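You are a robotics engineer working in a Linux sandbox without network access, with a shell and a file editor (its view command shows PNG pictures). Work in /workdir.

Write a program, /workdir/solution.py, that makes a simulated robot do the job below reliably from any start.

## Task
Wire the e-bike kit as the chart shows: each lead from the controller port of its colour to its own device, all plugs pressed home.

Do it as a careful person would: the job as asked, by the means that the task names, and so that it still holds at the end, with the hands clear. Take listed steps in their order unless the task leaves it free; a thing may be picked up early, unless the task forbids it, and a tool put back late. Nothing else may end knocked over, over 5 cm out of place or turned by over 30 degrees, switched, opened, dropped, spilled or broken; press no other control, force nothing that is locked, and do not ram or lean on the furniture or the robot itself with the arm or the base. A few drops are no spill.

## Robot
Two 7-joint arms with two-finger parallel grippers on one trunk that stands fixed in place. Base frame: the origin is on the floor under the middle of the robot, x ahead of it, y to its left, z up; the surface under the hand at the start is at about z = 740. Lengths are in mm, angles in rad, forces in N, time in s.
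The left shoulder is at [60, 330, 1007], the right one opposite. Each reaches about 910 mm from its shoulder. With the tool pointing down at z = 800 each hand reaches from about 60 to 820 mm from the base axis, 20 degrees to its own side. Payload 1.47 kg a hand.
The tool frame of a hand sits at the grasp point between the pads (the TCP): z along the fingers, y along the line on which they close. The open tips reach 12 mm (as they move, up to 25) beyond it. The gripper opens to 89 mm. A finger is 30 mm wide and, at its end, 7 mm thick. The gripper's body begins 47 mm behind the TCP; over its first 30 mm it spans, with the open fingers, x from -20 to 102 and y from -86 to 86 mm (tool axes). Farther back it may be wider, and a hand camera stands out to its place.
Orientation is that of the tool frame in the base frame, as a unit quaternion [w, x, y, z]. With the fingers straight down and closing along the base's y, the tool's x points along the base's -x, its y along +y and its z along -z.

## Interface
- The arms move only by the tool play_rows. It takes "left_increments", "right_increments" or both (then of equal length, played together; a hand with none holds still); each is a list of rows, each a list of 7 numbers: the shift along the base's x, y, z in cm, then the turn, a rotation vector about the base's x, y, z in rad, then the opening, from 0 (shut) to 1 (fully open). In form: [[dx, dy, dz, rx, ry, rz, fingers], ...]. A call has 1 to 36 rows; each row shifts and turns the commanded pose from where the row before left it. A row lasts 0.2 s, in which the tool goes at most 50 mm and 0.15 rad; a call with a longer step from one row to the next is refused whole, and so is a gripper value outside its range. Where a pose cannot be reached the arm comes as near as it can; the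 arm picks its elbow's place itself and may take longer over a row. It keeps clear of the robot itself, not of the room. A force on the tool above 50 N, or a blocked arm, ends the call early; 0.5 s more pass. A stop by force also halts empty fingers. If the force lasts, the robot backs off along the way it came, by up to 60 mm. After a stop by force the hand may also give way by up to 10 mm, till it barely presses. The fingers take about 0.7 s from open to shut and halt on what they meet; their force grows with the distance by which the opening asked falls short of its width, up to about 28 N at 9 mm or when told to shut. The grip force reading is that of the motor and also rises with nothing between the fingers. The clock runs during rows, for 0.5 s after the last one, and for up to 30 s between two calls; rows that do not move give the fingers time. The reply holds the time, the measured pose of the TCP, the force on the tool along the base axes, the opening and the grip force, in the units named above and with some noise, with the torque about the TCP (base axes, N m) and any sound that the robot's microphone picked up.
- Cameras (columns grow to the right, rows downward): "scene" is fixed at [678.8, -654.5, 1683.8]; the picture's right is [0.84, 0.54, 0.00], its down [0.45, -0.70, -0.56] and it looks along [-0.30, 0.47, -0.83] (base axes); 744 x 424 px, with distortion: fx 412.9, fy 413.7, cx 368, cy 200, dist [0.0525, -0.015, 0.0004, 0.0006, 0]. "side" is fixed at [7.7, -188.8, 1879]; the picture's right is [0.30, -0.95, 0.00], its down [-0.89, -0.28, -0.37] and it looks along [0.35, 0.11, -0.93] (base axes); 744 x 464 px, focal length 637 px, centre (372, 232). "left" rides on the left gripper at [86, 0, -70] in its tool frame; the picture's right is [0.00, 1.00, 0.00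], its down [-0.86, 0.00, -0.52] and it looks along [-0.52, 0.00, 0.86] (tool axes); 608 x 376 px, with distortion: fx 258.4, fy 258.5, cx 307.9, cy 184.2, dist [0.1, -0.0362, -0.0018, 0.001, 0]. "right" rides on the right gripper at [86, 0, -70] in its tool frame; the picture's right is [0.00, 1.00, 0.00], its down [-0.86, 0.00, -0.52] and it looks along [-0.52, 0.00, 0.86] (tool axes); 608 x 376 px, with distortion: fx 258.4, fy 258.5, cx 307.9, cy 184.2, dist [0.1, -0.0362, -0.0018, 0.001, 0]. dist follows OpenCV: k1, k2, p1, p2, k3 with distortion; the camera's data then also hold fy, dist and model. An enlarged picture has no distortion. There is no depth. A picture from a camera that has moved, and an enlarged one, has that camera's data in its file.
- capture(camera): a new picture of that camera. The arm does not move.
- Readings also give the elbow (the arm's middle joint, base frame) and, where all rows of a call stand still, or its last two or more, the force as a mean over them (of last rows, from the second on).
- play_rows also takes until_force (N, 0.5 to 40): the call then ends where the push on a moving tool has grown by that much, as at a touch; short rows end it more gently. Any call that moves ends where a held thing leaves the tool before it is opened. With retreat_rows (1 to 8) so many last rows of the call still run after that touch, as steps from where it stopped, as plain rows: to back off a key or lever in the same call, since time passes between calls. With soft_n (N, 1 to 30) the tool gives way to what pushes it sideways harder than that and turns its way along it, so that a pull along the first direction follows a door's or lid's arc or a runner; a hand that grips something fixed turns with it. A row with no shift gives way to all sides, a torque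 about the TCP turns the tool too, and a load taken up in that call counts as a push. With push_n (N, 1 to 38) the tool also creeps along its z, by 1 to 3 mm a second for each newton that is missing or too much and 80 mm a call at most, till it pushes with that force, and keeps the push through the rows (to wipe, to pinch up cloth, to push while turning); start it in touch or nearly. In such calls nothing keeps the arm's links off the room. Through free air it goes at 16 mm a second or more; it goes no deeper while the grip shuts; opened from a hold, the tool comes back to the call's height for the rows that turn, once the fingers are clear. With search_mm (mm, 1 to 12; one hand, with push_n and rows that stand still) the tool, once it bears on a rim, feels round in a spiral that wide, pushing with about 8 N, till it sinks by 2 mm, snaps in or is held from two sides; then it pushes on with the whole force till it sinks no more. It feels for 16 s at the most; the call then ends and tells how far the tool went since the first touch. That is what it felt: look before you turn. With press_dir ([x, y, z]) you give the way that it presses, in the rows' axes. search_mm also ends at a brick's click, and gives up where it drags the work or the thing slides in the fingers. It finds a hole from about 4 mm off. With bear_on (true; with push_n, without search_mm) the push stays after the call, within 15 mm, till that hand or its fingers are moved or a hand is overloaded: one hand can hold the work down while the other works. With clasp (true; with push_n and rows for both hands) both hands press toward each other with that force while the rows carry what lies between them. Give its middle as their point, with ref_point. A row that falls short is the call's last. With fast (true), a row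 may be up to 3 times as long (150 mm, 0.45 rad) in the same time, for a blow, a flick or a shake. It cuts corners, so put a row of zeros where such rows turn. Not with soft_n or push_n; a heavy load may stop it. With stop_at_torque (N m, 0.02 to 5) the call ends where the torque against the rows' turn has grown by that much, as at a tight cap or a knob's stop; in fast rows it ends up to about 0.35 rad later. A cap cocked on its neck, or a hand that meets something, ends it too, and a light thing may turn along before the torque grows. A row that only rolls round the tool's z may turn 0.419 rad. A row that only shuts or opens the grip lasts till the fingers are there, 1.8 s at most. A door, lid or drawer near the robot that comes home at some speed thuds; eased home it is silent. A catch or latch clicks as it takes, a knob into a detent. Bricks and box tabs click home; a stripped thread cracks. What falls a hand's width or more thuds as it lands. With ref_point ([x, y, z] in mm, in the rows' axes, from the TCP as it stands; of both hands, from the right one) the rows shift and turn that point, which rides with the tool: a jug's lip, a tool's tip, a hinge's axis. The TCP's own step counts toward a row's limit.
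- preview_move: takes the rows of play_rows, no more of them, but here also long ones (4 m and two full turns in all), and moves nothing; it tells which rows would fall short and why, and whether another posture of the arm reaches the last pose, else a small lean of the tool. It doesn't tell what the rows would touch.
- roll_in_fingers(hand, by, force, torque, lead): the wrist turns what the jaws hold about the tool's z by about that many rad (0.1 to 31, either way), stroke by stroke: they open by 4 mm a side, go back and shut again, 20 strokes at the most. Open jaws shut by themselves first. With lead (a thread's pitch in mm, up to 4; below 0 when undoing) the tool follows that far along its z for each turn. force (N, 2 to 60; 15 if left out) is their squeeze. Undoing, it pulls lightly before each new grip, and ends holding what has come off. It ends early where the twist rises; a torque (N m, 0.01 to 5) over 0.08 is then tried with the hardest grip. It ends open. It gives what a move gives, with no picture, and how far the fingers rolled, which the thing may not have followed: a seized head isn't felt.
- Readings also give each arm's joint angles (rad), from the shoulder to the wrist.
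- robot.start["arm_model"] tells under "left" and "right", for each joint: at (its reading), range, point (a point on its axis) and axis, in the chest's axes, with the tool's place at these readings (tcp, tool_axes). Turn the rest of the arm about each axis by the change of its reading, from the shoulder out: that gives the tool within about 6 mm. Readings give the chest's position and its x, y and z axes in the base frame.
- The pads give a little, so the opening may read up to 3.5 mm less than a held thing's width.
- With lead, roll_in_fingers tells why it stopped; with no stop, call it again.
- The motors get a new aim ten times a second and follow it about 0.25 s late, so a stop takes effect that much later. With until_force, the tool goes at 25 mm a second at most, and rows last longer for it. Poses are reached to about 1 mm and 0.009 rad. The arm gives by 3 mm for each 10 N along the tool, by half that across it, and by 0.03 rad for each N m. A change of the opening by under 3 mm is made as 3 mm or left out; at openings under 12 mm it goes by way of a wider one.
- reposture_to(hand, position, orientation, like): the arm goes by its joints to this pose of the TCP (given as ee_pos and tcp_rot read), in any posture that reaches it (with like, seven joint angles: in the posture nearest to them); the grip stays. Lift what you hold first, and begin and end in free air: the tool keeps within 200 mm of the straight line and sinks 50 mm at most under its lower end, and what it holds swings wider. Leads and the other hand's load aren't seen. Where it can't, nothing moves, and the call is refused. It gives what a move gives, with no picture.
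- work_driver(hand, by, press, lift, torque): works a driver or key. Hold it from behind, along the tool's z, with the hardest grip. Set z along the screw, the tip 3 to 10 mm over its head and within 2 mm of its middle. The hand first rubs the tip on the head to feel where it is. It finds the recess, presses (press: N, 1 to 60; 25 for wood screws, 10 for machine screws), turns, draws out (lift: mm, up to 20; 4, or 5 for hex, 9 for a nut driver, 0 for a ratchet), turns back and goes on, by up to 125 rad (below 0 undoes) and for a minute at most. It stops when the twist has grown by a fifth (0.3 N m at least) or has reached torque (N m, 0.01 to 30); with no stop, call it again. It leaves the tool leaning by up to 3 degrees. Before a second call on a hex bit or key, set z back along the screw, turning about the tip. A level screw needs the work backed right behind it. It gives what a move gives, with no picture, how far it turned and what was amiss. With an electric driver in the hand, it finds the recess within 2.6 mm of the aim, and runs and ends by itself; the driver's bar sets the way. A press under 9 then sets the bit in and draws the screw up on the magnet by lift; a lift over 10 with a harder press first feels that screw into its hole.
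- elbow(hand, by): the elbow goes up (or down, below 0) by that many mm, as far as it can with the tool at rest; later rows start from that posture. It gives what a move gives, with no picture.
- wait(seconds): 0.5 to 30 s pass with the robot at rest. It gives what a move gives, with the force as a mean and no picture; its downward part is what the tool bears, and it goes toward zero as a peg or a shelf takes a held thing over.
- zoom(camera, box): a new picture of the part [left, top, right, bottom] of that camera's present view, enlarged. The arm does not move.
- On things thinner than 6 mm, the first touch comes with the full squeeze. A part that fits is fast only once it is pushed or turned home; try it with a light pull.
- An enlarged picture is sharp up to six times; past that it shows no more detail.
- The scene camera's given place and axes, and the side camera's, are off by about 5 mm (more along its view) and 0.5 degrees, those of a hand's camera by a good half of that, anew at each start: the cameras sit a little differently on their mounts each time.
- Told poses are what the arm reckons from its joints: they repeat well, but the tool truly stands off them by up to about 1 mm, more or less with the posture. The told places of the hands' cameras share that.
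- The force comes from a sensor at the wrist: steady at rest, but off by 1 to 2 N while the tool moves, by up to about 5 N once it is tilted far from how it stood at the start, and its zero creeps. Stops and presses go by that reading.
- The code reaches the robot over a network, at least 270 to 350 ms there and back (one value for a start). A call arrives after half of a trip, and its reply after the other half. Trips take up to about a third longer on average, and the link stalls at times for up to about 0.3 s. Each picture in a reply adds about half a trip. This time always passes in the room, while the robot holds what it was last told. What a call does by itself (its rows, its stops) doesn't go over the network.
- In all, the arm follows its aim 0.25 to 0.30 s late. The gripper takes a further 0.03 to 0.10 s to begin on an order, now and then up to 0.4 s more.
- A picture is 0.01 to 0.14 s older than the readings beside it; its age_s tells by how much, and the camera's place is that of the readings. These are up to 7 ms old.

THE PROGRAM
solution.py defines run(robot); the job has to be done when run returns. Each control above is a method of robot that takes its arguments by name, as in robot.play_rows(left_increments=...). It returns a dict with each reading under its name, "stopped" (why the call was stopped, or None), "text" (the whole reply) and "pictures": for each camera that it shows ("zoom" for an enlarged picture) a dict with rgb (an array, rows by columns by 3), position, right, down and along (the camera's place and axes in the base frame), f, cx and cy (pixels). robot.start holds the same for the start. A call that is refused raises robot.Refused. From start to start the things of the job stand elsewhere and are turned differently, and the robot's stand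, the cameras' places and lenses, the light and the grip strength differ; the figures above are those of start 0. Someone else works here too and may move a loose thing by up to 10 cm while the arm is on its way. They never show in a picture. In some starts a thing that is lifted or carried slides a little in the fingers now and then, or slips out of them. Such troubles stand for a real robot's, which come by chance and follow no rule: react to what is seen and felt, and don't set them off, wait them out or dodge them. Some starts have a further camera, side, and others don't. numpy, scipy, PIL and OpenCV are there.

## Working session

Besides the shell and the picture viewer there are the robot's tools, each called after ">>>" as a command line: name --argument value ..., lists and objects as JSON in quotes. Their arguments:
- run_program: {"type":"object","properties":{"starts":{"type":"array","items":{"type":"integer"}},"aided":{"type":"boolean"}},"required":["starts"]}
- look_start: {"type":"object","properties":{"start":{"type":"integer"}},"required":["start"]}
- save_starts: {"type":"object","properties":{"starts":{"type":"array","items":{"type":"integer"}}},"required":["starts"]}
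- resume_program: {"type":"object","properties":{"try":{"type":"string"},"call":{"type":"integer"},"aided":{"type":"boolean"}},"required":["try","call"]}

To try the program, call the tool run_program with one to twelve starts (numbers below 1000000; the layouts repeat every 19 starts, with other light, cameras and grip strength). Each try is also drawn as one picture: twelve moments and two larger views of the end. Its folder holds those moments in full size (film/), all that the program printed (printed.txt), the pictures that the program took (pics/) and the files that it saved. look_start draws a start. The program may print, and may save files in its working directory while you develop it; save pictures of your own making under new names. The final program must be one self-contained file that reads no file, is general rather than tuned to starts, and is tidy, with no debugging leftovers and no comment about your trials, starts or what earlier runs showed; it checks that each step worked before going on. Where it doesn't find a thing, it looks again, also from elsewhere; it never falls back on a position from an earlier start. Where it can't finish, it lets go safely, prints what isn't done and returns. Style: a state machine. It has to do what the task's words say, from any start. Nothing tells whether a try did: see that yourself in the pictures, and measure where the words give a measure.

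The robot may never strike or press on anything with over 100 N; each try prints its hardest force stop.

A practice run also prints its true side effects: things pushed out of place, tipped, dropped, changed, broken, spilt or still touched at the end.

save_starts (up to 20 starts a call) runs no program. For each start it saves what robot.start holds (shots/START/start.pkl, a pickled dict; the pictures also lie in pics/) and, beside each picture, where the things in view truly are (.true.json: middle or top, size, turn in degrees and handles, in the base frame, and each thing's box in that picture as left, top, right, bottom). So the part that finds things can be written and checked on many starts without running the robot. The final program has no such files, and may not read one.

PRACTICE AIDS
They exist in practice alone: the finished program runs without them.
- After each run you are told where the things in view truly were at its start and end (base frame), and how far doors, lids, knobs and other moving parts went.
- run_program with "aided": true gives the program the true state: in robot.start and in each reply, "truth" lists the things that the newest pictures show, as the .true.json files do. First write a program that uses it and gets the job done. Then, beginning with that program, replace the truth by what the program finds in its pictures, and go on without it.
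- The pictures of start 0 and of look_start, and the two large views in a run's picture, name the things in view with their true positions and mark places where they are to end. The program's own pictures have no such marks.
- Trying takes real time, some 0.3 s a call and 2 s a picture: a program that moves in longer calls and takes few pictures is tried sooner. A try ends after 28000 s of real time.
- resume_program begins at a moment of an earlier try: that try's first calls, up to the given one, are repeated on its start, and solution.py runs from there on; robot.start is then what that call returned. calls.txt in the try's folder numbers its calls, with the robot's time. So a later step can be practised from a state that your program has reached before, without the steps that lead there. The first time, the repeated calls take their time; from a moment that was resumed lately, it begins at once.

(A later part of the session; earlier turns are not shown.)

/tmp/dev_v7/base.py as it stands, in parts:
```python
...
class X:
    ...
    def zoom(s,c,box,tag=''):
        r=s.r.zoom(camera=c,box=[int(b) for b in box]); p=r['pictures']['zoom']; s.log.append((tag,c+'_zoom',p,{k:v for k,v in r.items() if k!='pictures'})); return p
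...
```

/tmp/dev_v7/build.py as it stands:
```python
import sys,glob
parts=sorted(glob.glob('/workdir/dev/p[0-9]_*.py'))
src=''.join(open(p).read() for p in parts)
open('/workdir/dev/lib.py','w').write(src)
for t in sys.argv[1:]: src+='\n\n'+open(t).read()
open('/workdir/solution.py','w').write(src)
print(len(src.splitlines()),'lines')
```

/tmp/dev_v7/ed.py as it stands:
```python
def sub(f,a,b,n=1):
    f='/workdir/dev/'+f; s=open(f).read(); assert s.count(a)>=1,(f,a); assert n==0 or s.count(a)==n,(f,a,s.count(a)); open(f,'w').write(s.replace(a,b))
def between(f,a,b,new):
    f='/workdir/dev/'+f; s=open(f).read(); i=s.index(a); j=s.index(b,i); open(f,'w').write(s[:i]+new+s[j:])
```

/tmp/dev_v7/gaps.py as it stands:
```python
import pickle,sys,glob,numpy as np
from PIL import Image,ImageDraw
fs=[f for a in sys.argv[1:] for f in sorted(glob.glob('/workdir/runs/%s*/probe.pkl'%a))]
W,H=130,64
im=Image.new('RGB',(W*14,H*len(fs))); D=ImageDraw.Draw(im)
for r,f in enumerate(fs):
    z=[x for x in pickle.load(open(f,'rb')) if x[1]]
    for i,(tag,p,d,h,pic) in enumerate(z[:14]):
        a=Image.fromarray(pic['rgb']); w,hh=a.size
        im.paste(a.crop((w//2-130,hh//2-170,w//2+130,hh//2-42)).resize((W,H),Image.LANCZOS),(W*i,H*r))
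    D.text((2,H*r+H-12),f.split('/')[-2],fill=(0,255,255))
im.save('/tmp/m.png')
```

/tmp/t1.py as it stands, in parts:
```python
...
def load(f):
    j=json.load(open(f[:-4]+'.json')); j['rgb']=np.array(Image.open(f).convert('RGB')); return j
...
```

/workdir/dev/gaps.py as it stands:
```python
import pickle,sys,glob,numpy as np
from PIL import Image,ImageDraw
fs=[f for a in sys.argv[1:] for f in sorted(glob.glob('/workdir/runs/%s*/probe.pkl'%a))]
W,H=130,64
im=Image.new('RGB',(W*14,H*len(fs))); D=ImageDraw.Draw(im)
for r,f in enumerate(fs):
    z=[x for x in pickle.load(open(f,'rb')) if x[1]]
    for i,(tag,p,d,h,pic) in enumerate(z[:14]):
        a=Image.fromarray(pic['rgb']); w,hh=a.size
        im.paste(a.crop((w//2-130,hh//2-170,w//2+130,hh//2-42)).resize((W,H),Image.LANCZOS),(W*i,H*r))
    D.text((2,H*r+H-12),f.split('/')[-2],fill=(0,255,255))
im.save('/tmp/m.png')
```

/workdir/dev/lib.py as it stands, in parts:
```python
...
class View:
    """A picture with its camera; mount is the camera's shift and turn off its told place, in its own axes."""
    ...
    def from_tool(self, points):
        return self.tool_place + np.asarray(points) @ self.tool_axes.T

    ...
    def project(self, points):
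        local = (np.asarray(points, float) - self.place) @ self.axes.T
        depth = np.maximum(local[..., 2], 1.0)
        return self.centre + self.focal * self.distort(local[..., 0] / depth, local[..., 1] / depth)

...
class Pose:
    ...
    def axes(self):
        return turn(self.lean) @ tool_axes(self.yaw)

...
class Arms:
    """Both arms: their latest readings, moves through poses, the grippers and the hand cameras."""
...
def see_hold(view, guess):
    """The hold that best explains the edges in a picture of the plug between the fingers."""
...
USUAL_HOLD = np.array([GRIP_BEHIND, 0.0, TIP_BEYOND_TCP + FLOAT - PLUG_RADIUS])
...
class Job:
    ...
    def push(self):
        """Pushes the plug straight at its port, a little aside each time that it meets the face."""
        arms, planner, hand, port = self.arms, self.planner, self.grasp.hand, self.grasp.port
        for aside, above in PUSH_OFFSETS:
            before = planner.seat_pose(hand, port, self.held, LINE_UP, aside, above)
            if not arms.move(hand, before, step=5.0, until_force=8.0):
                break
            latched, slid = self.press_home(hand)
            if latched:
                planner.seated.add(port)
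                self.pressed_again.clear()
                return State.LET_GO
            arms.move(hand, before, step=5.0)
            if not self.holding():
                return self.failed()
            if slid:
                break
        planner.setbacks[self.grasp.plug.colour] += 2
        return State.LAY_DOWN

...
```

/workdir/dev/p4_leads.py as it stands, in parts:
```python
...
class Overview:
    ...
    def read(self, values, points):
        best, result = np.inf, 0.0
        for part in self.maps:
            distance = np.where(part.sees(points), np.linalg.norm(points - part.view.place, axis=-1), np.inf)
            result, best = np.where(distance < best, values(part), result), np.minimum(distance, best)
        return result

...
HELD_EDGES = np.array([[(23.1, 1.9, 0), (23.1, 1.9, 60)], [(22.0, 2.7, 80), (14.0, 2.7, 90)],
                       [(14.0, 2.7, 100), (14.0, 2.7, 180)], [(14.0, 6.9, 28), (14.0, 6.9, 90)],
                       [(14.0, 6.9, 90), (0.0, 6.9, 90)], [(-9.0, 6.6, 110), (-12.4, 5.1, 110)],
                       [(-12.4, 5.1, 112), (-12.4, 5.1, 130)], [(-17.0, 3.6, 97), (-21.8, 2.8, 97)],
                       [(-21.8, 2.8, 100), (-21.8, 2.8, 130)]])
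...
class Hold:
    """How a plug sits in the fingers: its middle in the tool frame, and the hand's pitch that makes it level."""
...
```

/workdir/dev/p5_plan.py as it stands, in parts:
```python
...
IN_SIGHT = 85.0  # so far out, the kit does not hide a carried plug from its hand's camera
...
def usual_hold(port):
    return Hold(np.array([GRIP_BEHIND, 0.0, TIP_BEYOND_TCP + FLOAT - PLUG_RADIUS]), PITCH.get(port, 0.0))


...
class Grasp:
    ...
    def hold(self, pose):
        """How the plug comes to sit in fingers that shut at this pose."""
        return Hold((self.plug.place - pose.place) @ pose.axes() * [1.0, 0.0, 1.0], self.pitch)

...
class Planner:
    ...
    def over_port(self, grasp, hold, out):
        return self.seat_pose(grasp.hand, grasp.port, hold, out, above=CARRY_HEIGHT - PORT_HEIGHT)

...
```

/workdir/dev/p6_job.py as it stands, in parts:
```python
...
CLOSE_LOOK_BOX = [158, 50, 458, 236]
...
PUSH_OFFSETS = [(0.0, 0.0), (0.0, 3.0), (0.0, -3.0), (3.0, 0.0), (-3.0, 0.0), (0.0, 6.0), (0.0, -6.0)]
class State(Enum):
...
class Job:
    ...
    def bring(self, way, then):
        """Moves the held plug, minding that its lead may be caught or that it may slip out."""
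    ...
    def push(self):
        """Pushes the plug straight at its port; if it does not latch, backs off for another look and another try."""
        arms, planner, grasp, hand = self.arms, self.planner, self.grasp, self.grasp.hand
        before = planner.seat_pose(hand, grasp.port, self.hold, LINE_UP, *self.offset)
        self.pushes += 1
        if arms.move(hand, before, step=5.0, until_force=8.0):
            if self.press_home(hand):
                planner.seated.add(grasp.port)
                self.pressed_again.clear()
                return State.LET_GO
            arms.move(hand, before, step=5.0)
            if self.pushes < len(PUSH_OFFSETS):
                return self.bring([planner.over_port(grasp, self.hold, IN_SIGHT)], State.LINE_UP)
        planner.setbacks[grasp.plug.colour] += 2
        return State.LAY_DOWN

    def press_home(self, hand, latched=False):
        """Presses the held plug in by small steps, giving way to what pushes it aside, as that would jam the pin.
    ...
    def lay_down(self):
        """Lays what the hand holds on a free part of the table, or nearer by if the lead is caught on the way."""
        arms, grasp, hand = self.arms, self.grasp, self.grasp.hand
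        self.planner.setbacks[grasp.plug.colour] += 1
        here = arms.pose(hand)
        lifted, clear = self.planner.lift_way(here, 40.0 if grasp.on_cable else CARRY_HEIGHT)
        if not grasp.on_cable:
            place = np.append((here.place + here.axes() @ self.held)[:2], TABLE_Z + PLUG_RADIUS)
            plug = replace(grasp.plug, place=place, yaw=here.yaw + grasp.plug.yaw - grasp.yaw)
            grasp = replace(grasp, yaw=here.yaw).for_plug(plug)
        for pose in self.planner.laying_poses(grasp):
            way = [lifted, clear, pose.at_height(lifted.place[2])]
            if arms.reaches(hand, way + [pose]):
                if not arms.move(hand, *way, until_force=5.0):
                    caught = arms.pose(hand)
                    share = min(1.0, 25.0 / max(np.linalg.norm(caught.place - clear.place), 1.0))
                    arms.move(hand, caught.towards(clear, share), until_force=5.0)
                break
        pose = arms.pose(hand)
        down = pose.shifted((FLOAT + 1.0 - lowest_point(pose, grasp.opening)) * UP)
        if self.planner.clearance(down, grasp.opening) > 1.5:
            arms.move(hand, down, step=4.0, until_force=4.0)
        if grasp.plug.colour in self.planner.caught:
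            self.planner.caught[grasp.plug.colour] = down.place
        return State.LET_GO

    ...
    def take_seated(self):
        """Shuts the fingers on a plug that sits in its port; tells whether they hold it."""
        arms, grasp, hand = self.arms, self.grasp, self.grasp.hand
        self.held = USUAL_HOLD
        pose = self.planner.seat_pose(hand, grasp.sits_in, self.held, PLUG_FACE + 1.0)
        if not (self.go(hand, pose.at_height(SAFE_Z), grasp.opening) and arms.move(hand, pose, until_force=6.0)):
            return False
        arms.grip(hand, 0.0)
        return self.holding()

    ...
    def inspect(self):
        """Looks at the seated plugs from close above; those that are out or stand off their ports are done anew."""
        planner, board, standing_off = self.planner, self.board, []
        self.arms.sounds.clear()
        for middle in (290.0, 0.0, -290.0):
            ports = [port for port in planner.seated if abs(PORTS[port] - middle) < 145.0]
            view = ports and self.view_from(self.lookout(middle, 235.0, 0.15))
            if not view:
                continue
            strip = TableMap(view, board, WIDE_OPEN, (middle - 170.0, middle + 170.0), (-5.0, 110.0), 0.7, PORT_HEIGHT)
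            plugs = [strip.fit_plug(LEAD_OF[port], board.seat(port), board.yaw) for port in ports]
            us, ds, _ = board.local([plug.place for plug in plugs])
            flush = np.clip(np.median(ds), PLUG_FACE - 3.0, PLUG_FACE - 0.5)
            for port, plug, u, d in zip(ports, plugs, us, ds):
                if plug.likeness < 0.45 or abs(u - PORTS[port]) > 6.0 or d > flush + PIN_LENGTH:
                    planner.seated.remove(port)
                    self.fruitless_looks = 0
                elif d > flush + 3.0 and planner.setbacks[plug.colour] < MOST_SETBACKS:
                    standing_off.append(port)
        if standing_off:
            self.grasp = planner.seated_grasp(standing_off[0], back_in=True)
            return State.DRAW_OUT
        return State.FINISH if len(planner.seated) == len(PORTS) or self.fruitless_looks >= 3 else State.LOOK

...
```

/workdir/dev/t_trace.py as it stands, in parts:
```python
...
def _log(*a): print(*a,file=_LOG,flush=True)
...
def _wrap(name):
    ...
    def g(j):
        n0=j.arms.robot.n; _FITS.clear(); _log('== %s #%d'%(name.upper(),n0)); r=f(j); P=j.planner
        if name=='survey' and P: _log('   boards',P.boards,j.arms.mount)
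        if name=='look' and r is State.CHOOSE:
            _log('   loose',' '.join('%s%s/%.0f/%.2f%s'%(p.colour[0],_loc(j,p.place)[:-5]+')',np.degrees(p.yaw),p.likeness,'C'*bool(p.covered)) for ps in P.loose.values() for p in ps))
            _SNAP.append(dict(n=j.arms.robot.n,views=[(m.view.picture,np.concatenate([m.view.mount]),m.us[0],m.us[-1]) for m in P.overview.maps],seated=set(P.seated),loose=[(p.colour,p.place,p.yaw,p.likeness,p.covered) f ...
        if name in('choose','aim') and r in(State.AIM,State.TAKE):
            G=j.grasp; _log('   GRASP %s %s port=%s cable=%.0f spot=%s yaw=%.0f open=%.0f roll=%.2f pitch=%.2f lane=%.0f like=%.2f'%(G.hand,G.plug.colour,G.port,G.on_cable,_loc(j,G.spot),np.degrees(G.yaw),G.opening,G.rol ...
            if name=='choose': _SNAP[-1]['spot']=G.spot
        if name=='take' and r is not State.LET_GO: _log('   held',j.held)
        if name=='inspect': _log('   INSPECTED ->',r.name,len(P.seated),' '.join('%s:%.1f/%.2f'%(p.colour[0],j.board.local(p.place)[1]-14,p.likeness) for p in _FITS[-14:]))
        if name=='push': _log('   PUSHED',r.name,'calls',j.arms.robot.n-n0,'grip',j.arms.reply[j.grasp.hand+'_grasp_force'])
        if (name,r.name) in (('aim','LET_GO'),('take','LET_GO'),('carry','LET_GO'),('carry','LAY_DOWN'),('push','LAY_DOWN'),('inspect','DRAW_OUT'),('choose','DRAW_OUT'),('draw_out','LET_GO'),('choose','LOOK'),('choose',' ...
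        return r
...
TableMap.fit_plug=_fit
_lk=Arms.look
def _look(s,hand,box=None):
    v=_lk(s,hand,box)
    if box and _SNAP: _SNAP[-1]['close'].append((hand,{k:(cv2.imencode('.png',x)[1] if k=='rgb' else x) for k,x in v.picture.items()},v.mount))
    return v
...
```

```bash
cd /workdir/dev; python3 - <<'E'
from ed import *
f='p6_job.py'
sub(f,'''            if self.press_home(hand):
''','''            latched, slid = self.press_home(hand)
            if latched:
''')
sub(f,'if self.pushes < len(PUSH_OFFSETS):','if self.pushes < len(PUSH_OFFSETS) and not slid:')
sub(f,'here.axes() @ self.held)','here.axes() @ self.hold.place)')
sub(f,'self.held = USUAL_HOLD','self.hold, self.pushes = usual_hold(grasp.sits_in), 0')
sub(f,'grasp.sits_in, self.held,','grasp.sits_in, self.hold,',2)
sub(f,'''        arms.sounds.clear()
        return State.PUSH if grasp.port else State.LAY_DOWN''','''        arms.sounds.clear()
        if not grasp.port:
            return State.LAY_DOWN
        return self.bring([planner.over_port(grasp, self.hold, IN_SIGHT)], State.LINE_UP)''')
f='t_trace.py'
sub(f,"_log('   held',j.held)","_log('   held',j.hold.place)")
sub(f,"        if name=='push':","        if name=='line_up': _log('   SEEN %s dp %.1f d %s %s offset %s'%(j.grasp.plug.colour,np.degrees(_SEEN[-1][0].pitch-_SEEN[-1][1].pitch),_SEEN[-1][0].place-_SEEN[-1][1].place,'same' if j.hold is _SEEN[-1][1] else 'CHANGED pitch %.2f'%j.hold.pitch,j.offset))\n        if name=='push':")
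sub(f,"('push','LAY_DOWN'),","('push','LAY_DOWN'),('line_up','LAY_DOWN'),('line_up','LET_GO'),('push','LET_GO_'),('push','LINE_UP'),")
sub(f,"_lk=Arms.look","_SEEN=[]; _sh=see_hold\ndef see_hold(v,g):\n    r=_sh(v,g); _SEEN.append((r,g)); return r\n_lk=Arms.look")
sub(f,"if box and _SNAP:","if box==CLOSE_LOOK_BOX and _SNAP:")
E
cd ..; python3 dev/build.py dev/t_trace.py; awk 'length>120' dev/lib.py; cat dev/sum.sh
```

```text
1678 lines
#!/bin/bash
# compact view of a trace
grep -n "GRASP\|TROUBLE\|INSPECTED\|pop\|preview\|Error" runs/$1/trace.txt | awk '/GRASP/{k=$3 $4 $5; if(k==last){last="";next}; last=k} {print}' | sed 's/GRASP //; s/cable=0 //; s/roll=0.00 //; s/pitch=0.00 //; s/open=26 //; s/lane=85 //; s/,[72].0)/)/; s/  */ /g' | cut -c1-${2:-150}
```

>>> run_program --starts '[3806,3817,3814,3804,3803,3813]'

```text
start 3806: the program ran to its end; ended at 1482 s after 818 calls; force stops 0; side effects: none; picture: runs/034_start3806/film.png
truly, at the start (base frame, mm): red lead middle [346.0, 150.0, 743.0]; red plug middle [357.0, -31.0, 747.0], turned -175.0 degrees; red plug middle [321.0, 331.0, 747.0], turned 6.0 degrees; green lead middle [487.0, -296.0, 743.0]; green plug middle [442.0, -119.0, 747.0], turned 12.0 degrees; green plug middle [517.0, -475.0, 747.0], turned -169.0 degrees; white lead middle [483.0, 206.0, 744.0]; white plug middle [493.0, 24.0, 747.0], turned -175.0 degrees; white plug middle [459.0, 386.0, 747.0], turned -4.0 degrees; purple lead middle [292.0, -289.0, 743.0]; purple plug middle [293.0, -107.0, 747.0], turned -2.0 degrees; purple plug middle [276.0, -470.0, 747.0], turned 177.0 degrees; orange lead middle [409.0, -303.0, 743.0]; orange plug middle [406.0, -121.0, 747.0], turned -1.0 degrees; orange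 plug middle [409.0, -486.0, 747.0], turned -174.0 degrees; yellow lead middle [449.0, 275.0, 743.0]
truly, at the end (base frame, mm): red lead middle [459.0, 219.0, 768.0]; red plug middle [522.0, 78.0, 776.0], turned -98.0 degrees; red plug middle [522.0, 362.0, 776.0], turned 88.0 degrees; green lead middle [444.0, 131.0, 768.0]; green plug middle [522.0, 255.0, 776.0], turned -73.0 degrees; white lead middle [428.0, 92.0, 763.0]; white plug middle [522.0, 42.0, 776.0], turned 92.0 degrees; white plug middle [522.0, 165.0, 776.0], turned 91.0 degrees; purple lead middle [424.0, -138.0, 760.0]; purple plug middle [522.0, -66.0, 776.0], turned -88.0 degrees; purple plug middle [522.0, -210.0, 776.0], turned -92.0 degrees; orange lead middle [448.0, -157.0, 761.0]; orange plug middle [522.0, -30.0, 776.0], turned -98.0 degrees; orange plug middle [522.0, -285.0, 776.0], turned -94.0 degrees; yellow lead middle [452.0, -223.0, 766.0]; yellow plug middle [522.0, -360.0, 776.0], turned 90.0 degrees
All seven leads are wired.

start 3817: the program ran to its end; ended at 1538 s after 782 calls; force stops 0; side effects: none; picture: runs/034_start3817/film.png
truly, at the start (base frame, mm): red lead middle [322.0, 461.0, 743.0]; red plug middle [304.0, 284.0, 747.0], turned 179.0 degrees; red plug middle [352.0, 639.0, 747.0], turned -17.0 degrees; green lead middle [425.0, -166.0, 743.0]; green plug middle [431.0, 16.0, 747.0], turned -4.0 degrees; green plug middle [405.0, -347.0, 747.0], turned 175.0 degrees; white lead middle [449.0, 280.0, 743.0]; white plug middle [468.0, 99.0, 747.0], turned -174.0 degrees; white plug middle [425.0, 460.0, 747.0], turned 7.0 degrees; purple lead middle [260.0, -196.0, 743.0]; purple plug middle [254.0, -15.0, 747.0],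 turned 0.0 degrees; purple plug middle [251.0, -378.0, 747.0], turned 179.0 degrees; orange lead middle [397.0, -98.0, 743.0]; orange plug middle [414.0, 83.0, 747.0], turned -7.0 degrees; orange plug middle [366.0, -277.0, 747.0], turned 172.0 degrees; yellow lead middle [358.0, 377.0, 743.0]
truly, at the end (base frame, mm): red lead middle [409.0, 369.0, 769.0]; red plug middle [472.0, 228.0, 776.0], turned -92.0 degrees; red plug middle [472.0, 512.0, 776.0], turned -82.0 degrees; green lead middle [394.0, 281.0, 766.0]; green plug middle [472.0, 405.0, 776.0], turned 89.0 degrees; green plug middle [472.0, 156.0, 776.0], turned -90.0 degrees; white lead middle [372.0, 251.0, 759.0]; white plug middle [472.0, 192.0, 776.0], turned -92.0 degrees; white plug middle [472.0, 315.0, 776.0], turned -89.0 degrees; purple lead middle [375.0, 12.0, 759.0]; purple plug middle [472.0, 84.0, 776.0], turned -88.0 degrees; purple plug middle [472.0, -60.0, 776.0], turned -91.0 degrees; orange lead middle [398.0, -8.0, 761.0]; orange plug middle [472.0, 120.0, 776.0], turned 88.0 degrees; orange plug middle [472.0, -135.0, 776.0], turned -86.0 degrees; yellow lead middle [398.0, -81.0, 765.0]
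All seven leads are wired.

start 3814: the program ran to its end; ended at 1442 s after 740 calls; force stops 0; side effects: none; picture: runs/034_start3814/film.png
truly, at the start (base frame, mm): red lead middle [288.0, 194.0, 743.0]; red plug middle [300.0, 13.0, 747.0], turned -174.0 degrees; red plug middle [262.0, 374.0, 747.0], turned 6.0 degrees; green lead middle [480.0, -277.0, 745.0]; green plug middle [509.0, -97.0, 747.0], turned -17.0 degrees; green plug middle [448.0, -455.0, 747.0], turned 174.0 degrees; white lead middle [449.0, 197.0, 743.0]; white plug middle [404.0, 21.0, 747.0], turned 167.0 degrees; white plug middle [481.0, 377.0, 747.0], turned -12.0 degrees; purple lead middle [309.0, -319.0, 743.0]; purple plug middle [293.0, -138.0, 747.0], turned 3.0 degrees; purple plug middle [311.0, -501.0, 747.0], turned -178.0 degrees; orange lead middle [498.0, -214.0, 743.0]; orange plug middle [476.0, -34.0, 747.0], turned 5.0 degrees; orange plug middle [504.0, -395.0, 747.0], turned -177.0 degrees; yellow lead middle [467.0, 92.0, 743.0]
truly, at the end (base frame, mm): red lead middle [459.0, 220.0, 768.0]; red plug middle [522.0, 78.0, 776.0], turned -92.0 degrees; red plug middle [522.0, 362.0, 776.0], turned -80.0 degrees; green lead middle [446.0, 129.0, 767.0]; green plug middle [522.0, 255.0, 776.0], turned 91.0 degrees; green plug middle [522.0, 6.0, 776.0], turned 90.0 degrees; white lead middle [423.0, 105.0, 758.0]; white plug middle [522.0, 42.0, 776.0], turned -91.0 degrees; white plug middle [522.0, 165.0, 776.0], turned -87.0 degrees; purple lead middle [424.0, -138.0, 760.0]; purple plug middle [522.0, -66.0, 776.0], turned 107.0 degrees; purple plug middle [522.0, -210.0, 776.0], turned -91.0 degrees; orange lead middle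 [449.0, -157.0, 758.0]; orange plug middle [522.0, -30.0, 776.0], turned 89.0 degrees; orange plug middle [522.0, -285.0, 776.0], turned -92.0 degrees; yellow lead middle [450.0, -231.0, 760.0]
All seven leads are wired.

start 3804: the program ran to its end; ended at 1364 s after 717 calls; force stops 0; side effects: none; picture: runs/034_start3804/film.png
truly, at the start (base frame, mm): red lead middle [415.0, 243.0, 743.0]; red plug middle [371.0, 66.0, 747.0], turned 168.0 degrees; red plug middle [444.0, 422.0, 747.0], turned -11.0 degrees; green lead middle [524.0, -300.0, 743.0]; green plug middle [554.0, -121.0, 747.0], turned -11.0 degrees; green plug middle [480.0, -477.0, 747.0], turned 168.0 degrees; white lead middle [545.0, 223.0, 743.0]; white plug middle [550.0, 41.0, 748.0], turned -21.0 degrees; white plug middle [538.0, 405.0, 747.0], turned 175.0 degrees; purple lead middle [373.0, -398.0, 743.0]; purple plug middle [363.0, -217.0, 747.0], turned 4.0 degrees; purple plug middle [389.0, -580.0, 747.0], turned -176.0 degrees; orange lead middle [477.0, -379.0, 743.0]; orange plug middle [512.0, -200.0, 747.0], turned -8.0 degrees; orange plug middle [458.0, -559.0, 747.0], turned 171.0 degrees; yellow lead middle [520.0, 52.0, 744.0]
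truly, at the end (base frame, mm): red lead middle [509.0, 169.0, 768.0]; red plug middle [572.0, 28.0, 776.0], turned 102.0 degrees; red plug middle [572.0, 312.0, 776.0], turned -89.0 degrees; green lead middle [496.0, 81.0, 766.0]; green plug middle [572.0, 205.0, 776.0], turned -91.0 degrees; green plug middle [572.0, -44.0, 776.0], turned -91.0 degrees; white lead middle [474.0, 51.0, 756.0]; white plug middle [572.0, -8.0, 776.0], turned 104.0 degrees; white plug middle [572.0, 115.0, 776.0], turned 88.0 degrees; purple lead middle [474.0, -190.0, 760.0]; purple plug middle [572.0, -116.0, 776.0], turned 95.0 degrees; purple plug middle [572.0, -260.0, 776.0], turned -92.0 degrees; orange lead middle [497.0, -208.0, 760.0]; orange plug middle [572.0, -80.0, 776.0], turned -89.0 degrees; orange plug middle [572.0, -335.0, 776.0], turned -92.0 degrees; yellow lead middle [501.0, -280.0, 757.0]
All seven leads are wired.

start 3803: the program ran to its end; ended at 1393 s after 726 calls; force stops 0; side effects: none; picture: runs/034_start3803/film.png
truly, at the start (base frame, mm): red lead middle [331.0, 186.0, 743.0]; red plug middle [333.0, 4.0, 747.0], turned -177.0 degrees; red plug middle [314.0, 367.0, 747.0], turned 3.0 degrees; green lead middle [523.0, -269.0, 743.0]; green plug middle [530.0, -87.0, 747.0], turned -4.0 degrees; green plug middle [501.0, -449.0, 747.0], turned 175.0 degrees; white lead middle [531.0, 160.0, 743.0]; white plug middle [548.0, -21.0, 747.0], turned -173.0 degrees; white plug middle [500.0, 339.0, 747.0], turned 8.0 degrees; purple lead middle [395.0, -370.0, 743.0]; purple plug middle [370.0, -190.0, 747.0], turned 6.0 degrees; purple plug middle [406.0, -551.0, 747.0], turned -175.0 degrees; orange lead middle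 [470.0, -217.0, 743.0]; orange plug middle [465.0, -35.0, 747.0], turned 0.0 degrees; orange plug middle [462.0, -399.0, 747.0], turned 179.0 degrees; yellow lead middle [471.0, 221.0, 743.0]
truly, at the end (base frame, mm): red lead middle [510.0, 220.0, 768.0]; red plug middle [572.0, 78.0, 776.0], turned -92.0 degrees; red plug middle [572.0, 362.0, 776.0], turned 58.0 degrees; green lead middle [496.0, 129.0, 764.0]; green plug middle [572.0, 255.0, 776.0], turned 88.0 degrees; green plug middle [572.0, 6.0, 776.0], turned 89.0 degrees; white lead middle [473.0, 103.0, 757.0]; white plug middle [572.0, 42.0, 776.0], turned 177.0 degrees; white plug middle [572.0, 165.0, 776.0], turned -79.0 degrees; purple lead middle [474.0, -138.0, 759.0]; purple plug middle [572.0, -66.0, 776.0], turned -93.0 degrees; purple plug middle [572.0, -210.0, 776.0], turned -91.0 degrees; orange lead middle [499.0, -158.0, 759.0]; orange plug middle [572.0, -30.0, 776.0], turned -96.0 degrees; orange plug middle [572.0, -285.0, 776.0], turned -92.0 degrees; yellow lead middle [497.0, -232.0, 767.0]
All seven leads are wired.

start 3813: the program ran to its end; ended at 1436 s after 740 calls; force stops 0; side effects: none; picture: runs/034_start3813/film.png
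truly, at the start (base frame, mm): red lead middle [373.0, 232.0, 743.0]; red plug middle [396.0, 51.0, 747.0], turned -171.0 degrees; red plug middle [337.0, 410.0, 747.0], turned 10.0 degrees; green lead middle [533.0, -349.0, 743.0]; green plug middle [491.0, -167.0, 747.0], turned 28.0 degrees; green plug middle [514.0, -531.0, 747.0], turned 32.0 degrees; white lead middle [488.0, 169.0, 743.0]; white plug middle [493.0, -12.0, 747.0], turned -176.0 degrees; white plug middle [468.0, 350.0, 747.0], turned 4.0 degrees; purple lead middle [364.0, -221.0, 743.0]; purple plug middle [335.0, -42.0, 747.0], turned 7.0 degrees; purple plug middle [378.0, -403.0, 747.0], turned -174.0 degrees; orange lead middle [491.0, -276.0, 743.0]; orange plug middle [459.0, -97.0, 747.0], turned 8.0 degrees; orange plug middle [508.0, -457.0, 747.0], turned -173.0 degrees; yellow lead middle [530.0, 147.0, 743.0]
truly, at the end (base frame, mm): red lead middle [510.0, 170.0, 766.0]; red plug middle [572.0, 28.0, 776.0], turned -93.0 degrees; red plug middle [572.0, 312.0, 776.0], turned -85.0 degrees; green lead middle [490.0, 82.0, 759.0]; green plug middle [572.0, 205.0, 776.0], turned -57.0 degrees; green plug middle [572.0, -44.0, 775.0], turned -94.0 degrees; white lead middle [472.0, 53.0, 760.0]; white plug middle [572.0, -8.0, 776.0], turned -88.0 degrees; white plug middle [572.0, 115.0, 776.0], turned -88.0 degrees; purple lead middle [474.0, -188.0, 759.0]; purple plug middle [572.0, -116.0, 776.0], turned 86.0 degrees; purple plug middle [572.0, -260.0, 776.0], turned -91.0 degrees; orange lead middle [499.0, -208.0, 759.0]; orange plug middle [572.0, -80.0, 776.0], turned -112.0 degrees; orange plug middle [572.0, -335.0, 776.0], turned -95.0 degrees; yellow lead middle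 [498.0, -281.0, 764.0]
All seven leads are wired.
```

```bash
cd /workdir; cp -r dev /tmp/dev_v8; grep -h "SEEN" runs/034*/trace.txt | awk '{print $4}' | python3 -c "
import sys,numpy as np; a=np.array([float(x) for x in sys.stdin]); print(len(a),np.percentile(a,[0,5,25,50,75,95,100]))"; grep -n "CHANGED\|TROUBLE\|offset (0.0, [^0]\|offset ([^0]" runs/034*/trace.txt | cut -c6-170; python3 dev/tries.py bad 034; python3 dev/gaps.py 034
```

```text
89 [-12.3   -1.58  -0.6   -0.3    0.     4.96   9.7 ]
034_start3803/trace.txt:246:   SEEN green dp -8.0 d [-2.7  0.  -1.5] CHANGED pitch -0.14 offset (0.0, 0.0)
034_start3804/trace.txt:122:   SEEN yellow dp -6.6 d [-2.   0.  -1.8] CHANGED pitch -0.11 offset (0.0, 0.0)
034_start3806/trace.txt:123:   SEEN white dp 8.6 d [ 3.7  0.  -3.7] CHANGED pitch -0.04 offset (0.0, 0.0)
034_start3806/trace.txt:139:   TROUBLE push -> LINE_UP 
034_start3806/trace.txt:143:   SEEN white dp 5.2 d [0.1 0.  1.2] same offset (0.0, 3.0)
034_start3806/trace.txt:158:   TROUBLE push -> LINE_UP 
034_start3806/trace.txt:162:   SEEN white dp 5.2 d [0.7 0.  0.6] same offset (0.0, -3.0)
034_start3806/trace.txt:178:   TROUBLE push -> LINE_UP 
034_start3806/trace.txt:182:   SEEN white dp 4.6 d [0.1 0.  1.1] same offset (3.0, 0.0)
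034_start3806/trace.txt:197:   TROUBLE push -> LINE_UP 
034_start3806/trace.txt:201:   SEEN white dp -2.9 d [-1.9  0.   4.4] CHANGED pitch -0.09 offset (0.0, 0.0)
034_start3813/trace.txt:137:   TROUBLE push -> LINE_UP 
034_start3813/trace.txt:141:   SEEN green dp 9.7 d [-0.  0. -1.] CHANGED pitch 0.04 offset (0.0, 0.0)
034_start3813/trace.txt:553:   TROUBLE aim -> LET_GO (4,79,7.0)/130/0.63C (1,77,7.0)/-45/0.87C
034_start3813/trace.txt:569:   TROUBLE aim -> LET_GO (4,79,7.0)/140/0.66C (1,76,7.0)/-44/0.88C
034_start3814/trace.txt:324:   SEEN yellow dp -12.3 d [ 1.3  0.  -0.9] CHANGED pitch -0.21 offset (0.0, 0.0)
```

View /tmp/m.png

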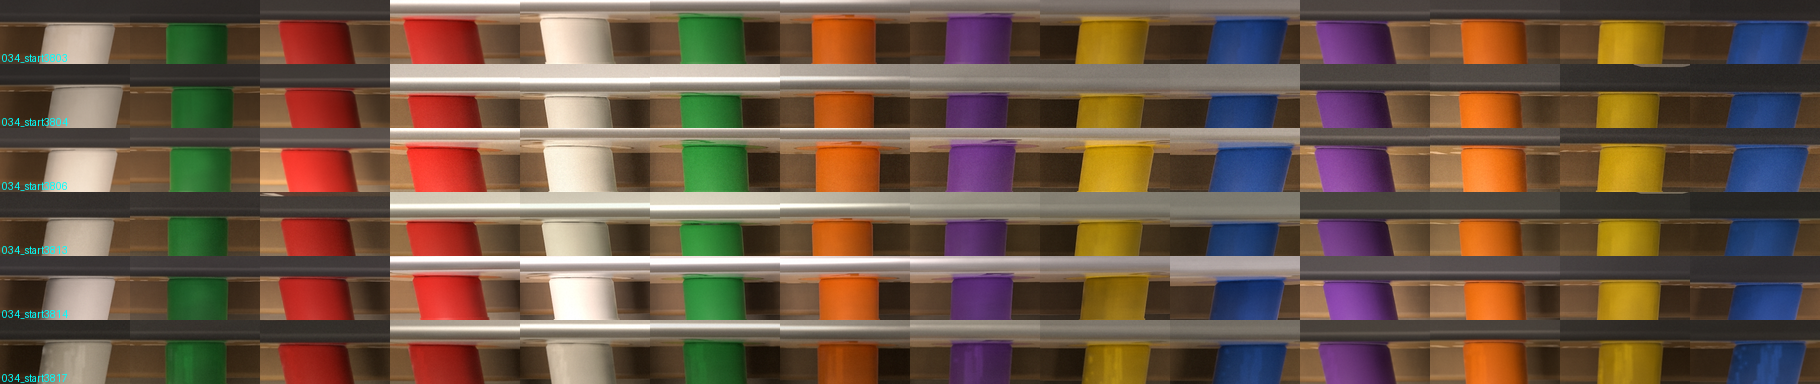

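```bash
cd /workdir; sed -n '108,125p;196,215p' runs/034_start3806/trace.txt | cut -c1-150; ls runs/034_start3806/pics | head -40 | tr '\n' ' '; ls runs/034_start3806/pics | wc -l; cat /tmp/t1.py | head -12
```

```text
     #80 zoom left 
   GRASP left white port=headlamp cable=0 spot=(310,93,7.0) yaw=85 open=26 roll=0.00 pitch=-0.08 lane=85 like=0.96
== TAKE #80
     #81 t178 l n1 uf=None -> (309,93,149.9) F[0.0, 0.1, -0.3] w25.5 j7 1.67  
     #82 t183 l n3 uf=6.0 -> (308,93,45.2) F[0.0, 0.1, 0.1] w25.5 j7 1.80  
     #83 t185 l n4 uf=3.0 -> (308,93,31.1) F[0.0, -0.1, -0.1] w25.5 j7 1.85  
     #84 t188 l n10 uf=3.0 -> (308,93,25.7) F[0.2, -0.1, 0.7] w25.5 j7 1.84  STOP stopped in row 10 (left hand): the force on the tool changed by as m
     #85 t189 l n1 uf=None -> (308,93,26.6) F[0.1, 0.0, 0.0] w25.5 j7 1.84  
     #86 t194 l n1 uf=None -> (308,93,26.7) F[0.2, -0.1, 0.3] w15.2 j7 1.84  
   held [ 5.9 -0.  20.2]
== CARRY #86
     #87 t202 l n17 uf=6.0 -> (195,93,81.7) F[0.0, 0.3, -0.4] w14.8 j7 0.48  
== LINE_UP #87
     #88 zoom left 
     #89 t207 l n3 uf=6.0 -> (195,40,49.7) F[-0.6, 0.6, 0.7] w14.4 j7 0.50  
   SEEN white dp 8.6 d [ 3.7  0.  -3.7] CHANGED pitch -0.04 offset (0.0, 0.0)
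== PUSH #89
     #90 t208 l n1 uf=8.0 -> (195,41,49.3) F[-0.6, 0.9, 0.4] w14.4 j7 0.51  
   PUSHED LINE_UP calls 12 grip 25.7
   TROUBLE push -> LINE_UP 
== LINE_UP #145
     #146 zoom left 
     #147 t287 l n3 uf=6.0 -> (195,40,53.4) F[-0.1, 0.0, 0.1] w14.1 j7 0.55  
   SEEN white dp -2.9 d [-1.9  0.   4.4] CHANGED pitch -0.09 offset (0.0, 0.0)
== PUSH #147
     #148 t288 l n1 uf=8.0 -> (195,41,53.5) F[0.1, 0.2, -0.3] w14.1 j7 0.55  
     #149 t289 l n1 uf=None -> (196,36,53.2) F[-0.1, -0.1, 0.1] w14.1 j7 0.54  
     #150 t290 l n1 uf=None -> (196,34,53.5) F[-0.2, 0.1, -0.1] w14.1 j7 0.54  
     #151 t291 l n1 uf=None -> (195,32,53.9) F[-0.2, 0.0, 0.3] w14.1 j7 0.54  
     #152 t292 l n1 uf=None -> (195,30,54.1) F[-1.4, -0.6, 0.1] w14.1 j7 0.54  
     #153 t293 l n1 uf=None -> (195,29,54.2) F[-3.2, -1.0, 0.7] w14.1 j7 0.54  
     #154 t294 l n1 uf=None -> (195,28,54.4) F[-5.3, -0.5, 0.7] w14.1 j7 0.53  
     #155 t295 l n1 uf=None -> (195,28,54.5) F[-7.1, 0.2, 0.6] w14.1 j7 0.53  
     #156 t296 l n1 uf=None -> (195,27,54.5) F[-7.8, 0.1, 0.3] w14.1 j7 0.53  
     #157 t297 l n1 uf=None -> (195,26,54.5) F[-10.8, 1.2, 0.8] w14.1 j7 0.53  
     #158 t298 l n1 uf=None -> (195,25,54.8) F[-13.2, 1.2, 1.7] w14.1 j7 0.53  
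     #159 t299 l n1 uf=None -> (195,25,54.9) F[-15.2, 0.3, 1.4] w14.1 j7 0.52  
     #160 t300 l n1 uf=None -> (195,21,54.7) F[-10.1, 0.1, -2.5] w14.1 j7 0.52 HEARD snap 
000_left.json 000_left.png 000_right.json 000_right.png 000_scene.json 000_scene.png 000_side.json 000_side.png 004_left.json 004_left.png 007_left.json 007_left.png 010_left.json 010_left.png 014_right.json 014_right.png 016_right.json 016_right.png 019_right.json 019_right.png 023_left.json 023_left.png 027_right.json 027_right.png 032_zoom.json 032_zoom.png 044_zoom.json 044_zoom.png 068_left.json 068_left.png 072_right.json 072_right.png 077_zoom.json 077_zoom.png 094_left.json 094_left.png 097_right.json 097_right.png 102_zoom.json 102_zoom.png 204
import sys,json,glob,numpy as np
sys.path.insert(0,'/workdir/dev')
from lib import *
from PIL import Image
def load(f):
    j=json.load(open(f[:-4]+'.json')); j['rgb']=np.array(Image.open(f).convert('RGB')); return j
if __name__=='__main__':
  fs=sorted(glob.glob('/workdir/runs/030_start3817/pics/*.png'))[:10]
  print({k:v for k,v in load(fs[0]).items() if k!='rgb'})
  for f in fs: print(f[-14:],find_controller(View(load(f))))
```

```bash
cd /workdir; cat > /tmp/h9.py <<'E'
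import sys; sys.path.insert(0,'/tmp')
from t1 import *
import pickle
run='034_start3806'; M=pickle.load(open('/workdir/runs/%s/snap.pkl'%run,'rb'))['mount']
fs=[f for f in sorted(glob.glob('/workdir/runs/%s/pics/*zoom.png'%run)) if abs(load(f)['f']-600)<30]
print([f[-12:] for f in fs[:8]])
def outline(v,h):
    e=np.concatenate([HELD_EDGES,HELD_EDGES*[1,1,-1]]); a,r,f=np.linspace(e[:,0],e[:,1],5,axis=1).transpose(2,0,1); y,u=r*np.sin(np.radians(f)),r*np.cos(np.radians(f)); c,s=np.cos(h.pitch),np.sin(h.pitch)
    return v.project(v.from_tool(h.place+np.stack([a*c+u*s,y,-a*s+u*c],-1)))
T=[]
for f in fs[1:6]:
    v=View(load(f),M['left']); h=see_hold(v,Hold(np.array([5.9,0,20.2]),-.08)); k=3; print(h)
    im=cv2.resize(np.uint8(v.rgb[30:290,304-70:304+70]),None,fx=k,fy=k,interpolation=cv2.INTER_CUBIC)
    for line in outline(v,h): cv2.polylines(im,[np.int32(((line-[234,30]+.5)*k-.5)*16)],False,(0,255,255),1,cv2.LINE_AA,4)
    T.append(im)
cv2.imwrite('/tmp/m.png',np.hstack(T)[...,::-1])
E
python3 /tmp/h9.py
```

```text
['044_zoom.png', '112_zoom.png', '129_zoom.png', '144_zoom.png', '161_zoom.png', '176_zoom.png', '216_zoom.png', '297_zoom.png']
Hold(place=array([ 9.52331623, -0.        , 16.40070589]), pitch=np.float64(0.07000000000000009))
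Hold(place=array([ 6.40709441,  0.        , 19.64758476]), pitch=np.float64(-0.12999999999999995))
Hold(place=array([ 6.40709441,  0.        , 19.64758476]), pitch=np.float64(-0.12999999999999995))
Hold(place=array([ 6.40709441,  0.        , 19.64758476]), pitch=np.float64(-0.13999999999999996))
Hold(place=array([ 6.40709441,  0.        , 19.64758476]), pitch=np.float64(-0.11499999999999996))
```

View /tmp/m.png

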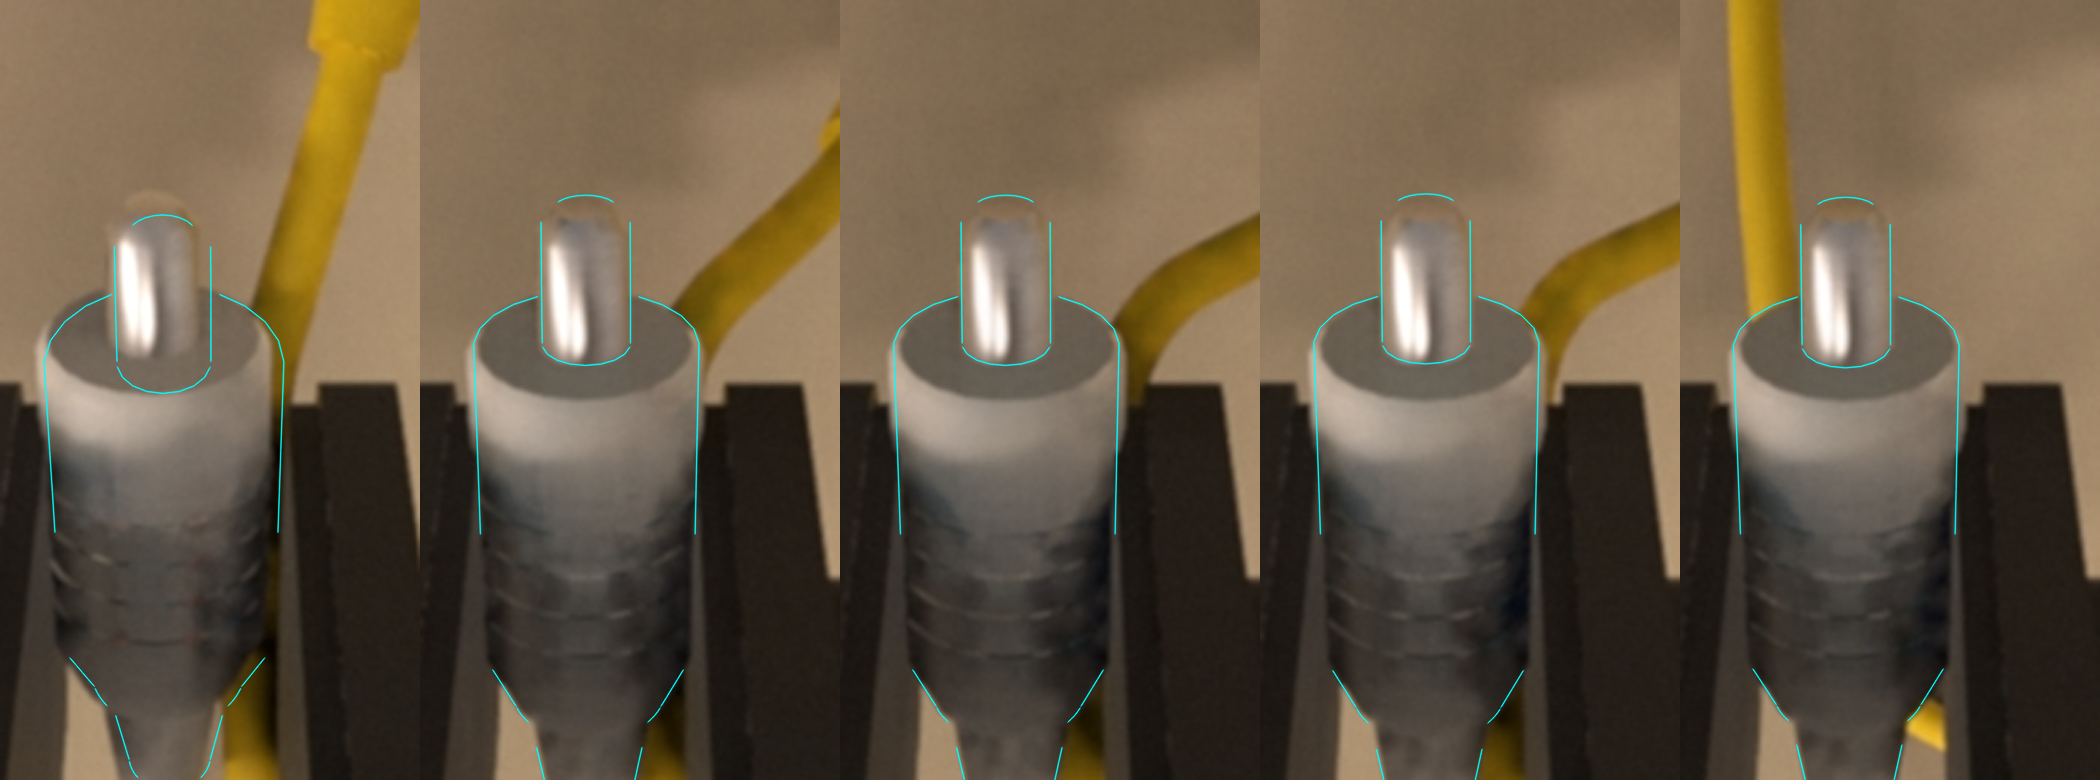

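```bash
cd /workdir; cat > /tmp/w1.py <<'E'
import re,glob,numpy as np
rows=[]
for f in sorted(glob.glob('/workdir/runs/0[23]*/trace.txt')):
    L=open(f).read().split('\n')
    for i,l in enumerate(L):
        if l.startswith('   held'):
            w=float(re.search(r' w([\d.]+)',L[i-1]).group(1))
            if w<10: continue
            nxt=[x for x in L[i+1:i+4] if ' w' in x and 'F[' in x]; w2=float(re.search(r' w([\d.]+)',nxt[0]).group(1)) if nxt else 0
            end=next((k for k in range(i,len(L)) if L[k].startswith('== LET_GO')),len(L))
            n=sum('uf=8' in x for x in L[i:end]); tr=any('TROUBLE' in x for x in L[i:end])
            rows.append((w,w2,n,tr,f.split('/')[-2],i,l))
W=np.array([r[:4] for r in rows],float); print(len(W))
for w in np.unique(W[:,0]):
    m=W[:,0]==w; print(w,m.sum(),'after',np.round(np.median(W[m,1]),1),'multi',(W[m,2]>1).sum(),'trouble',int(W[m,3].sum()))
print([(r[0],r[1],r[2],r[4],r[5]) for r in rows if r[0]>14.5])
E
python3 /tmp/w1.py
```

```text
902
13.7 2 after 13.7 multi 0 trouble 0
13.9 48 after 13.9 multi 0 trouble 1
14.0 101 after 14.0 multi 2 trouble 3
14.1 49 after 14.1 multi 2 trouble 2
14.3 170 after 14.3 multi 3 trouble 4
14.4 351 after 14.4 multi 11 trouble 10
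14.5 178 after 14.5 multi 6 trouble 4
14.8 2 after 15.0 multi 0 trouble 0
15.2 1 after 14.8 multi 1 trouble 1
[(14.8, 15.2, 0, '023_start107', 292), (14.8, 14.8, 0, '027_start1912', 286), (15.2, 14.8, 5, '034_start3806', 116)]
```

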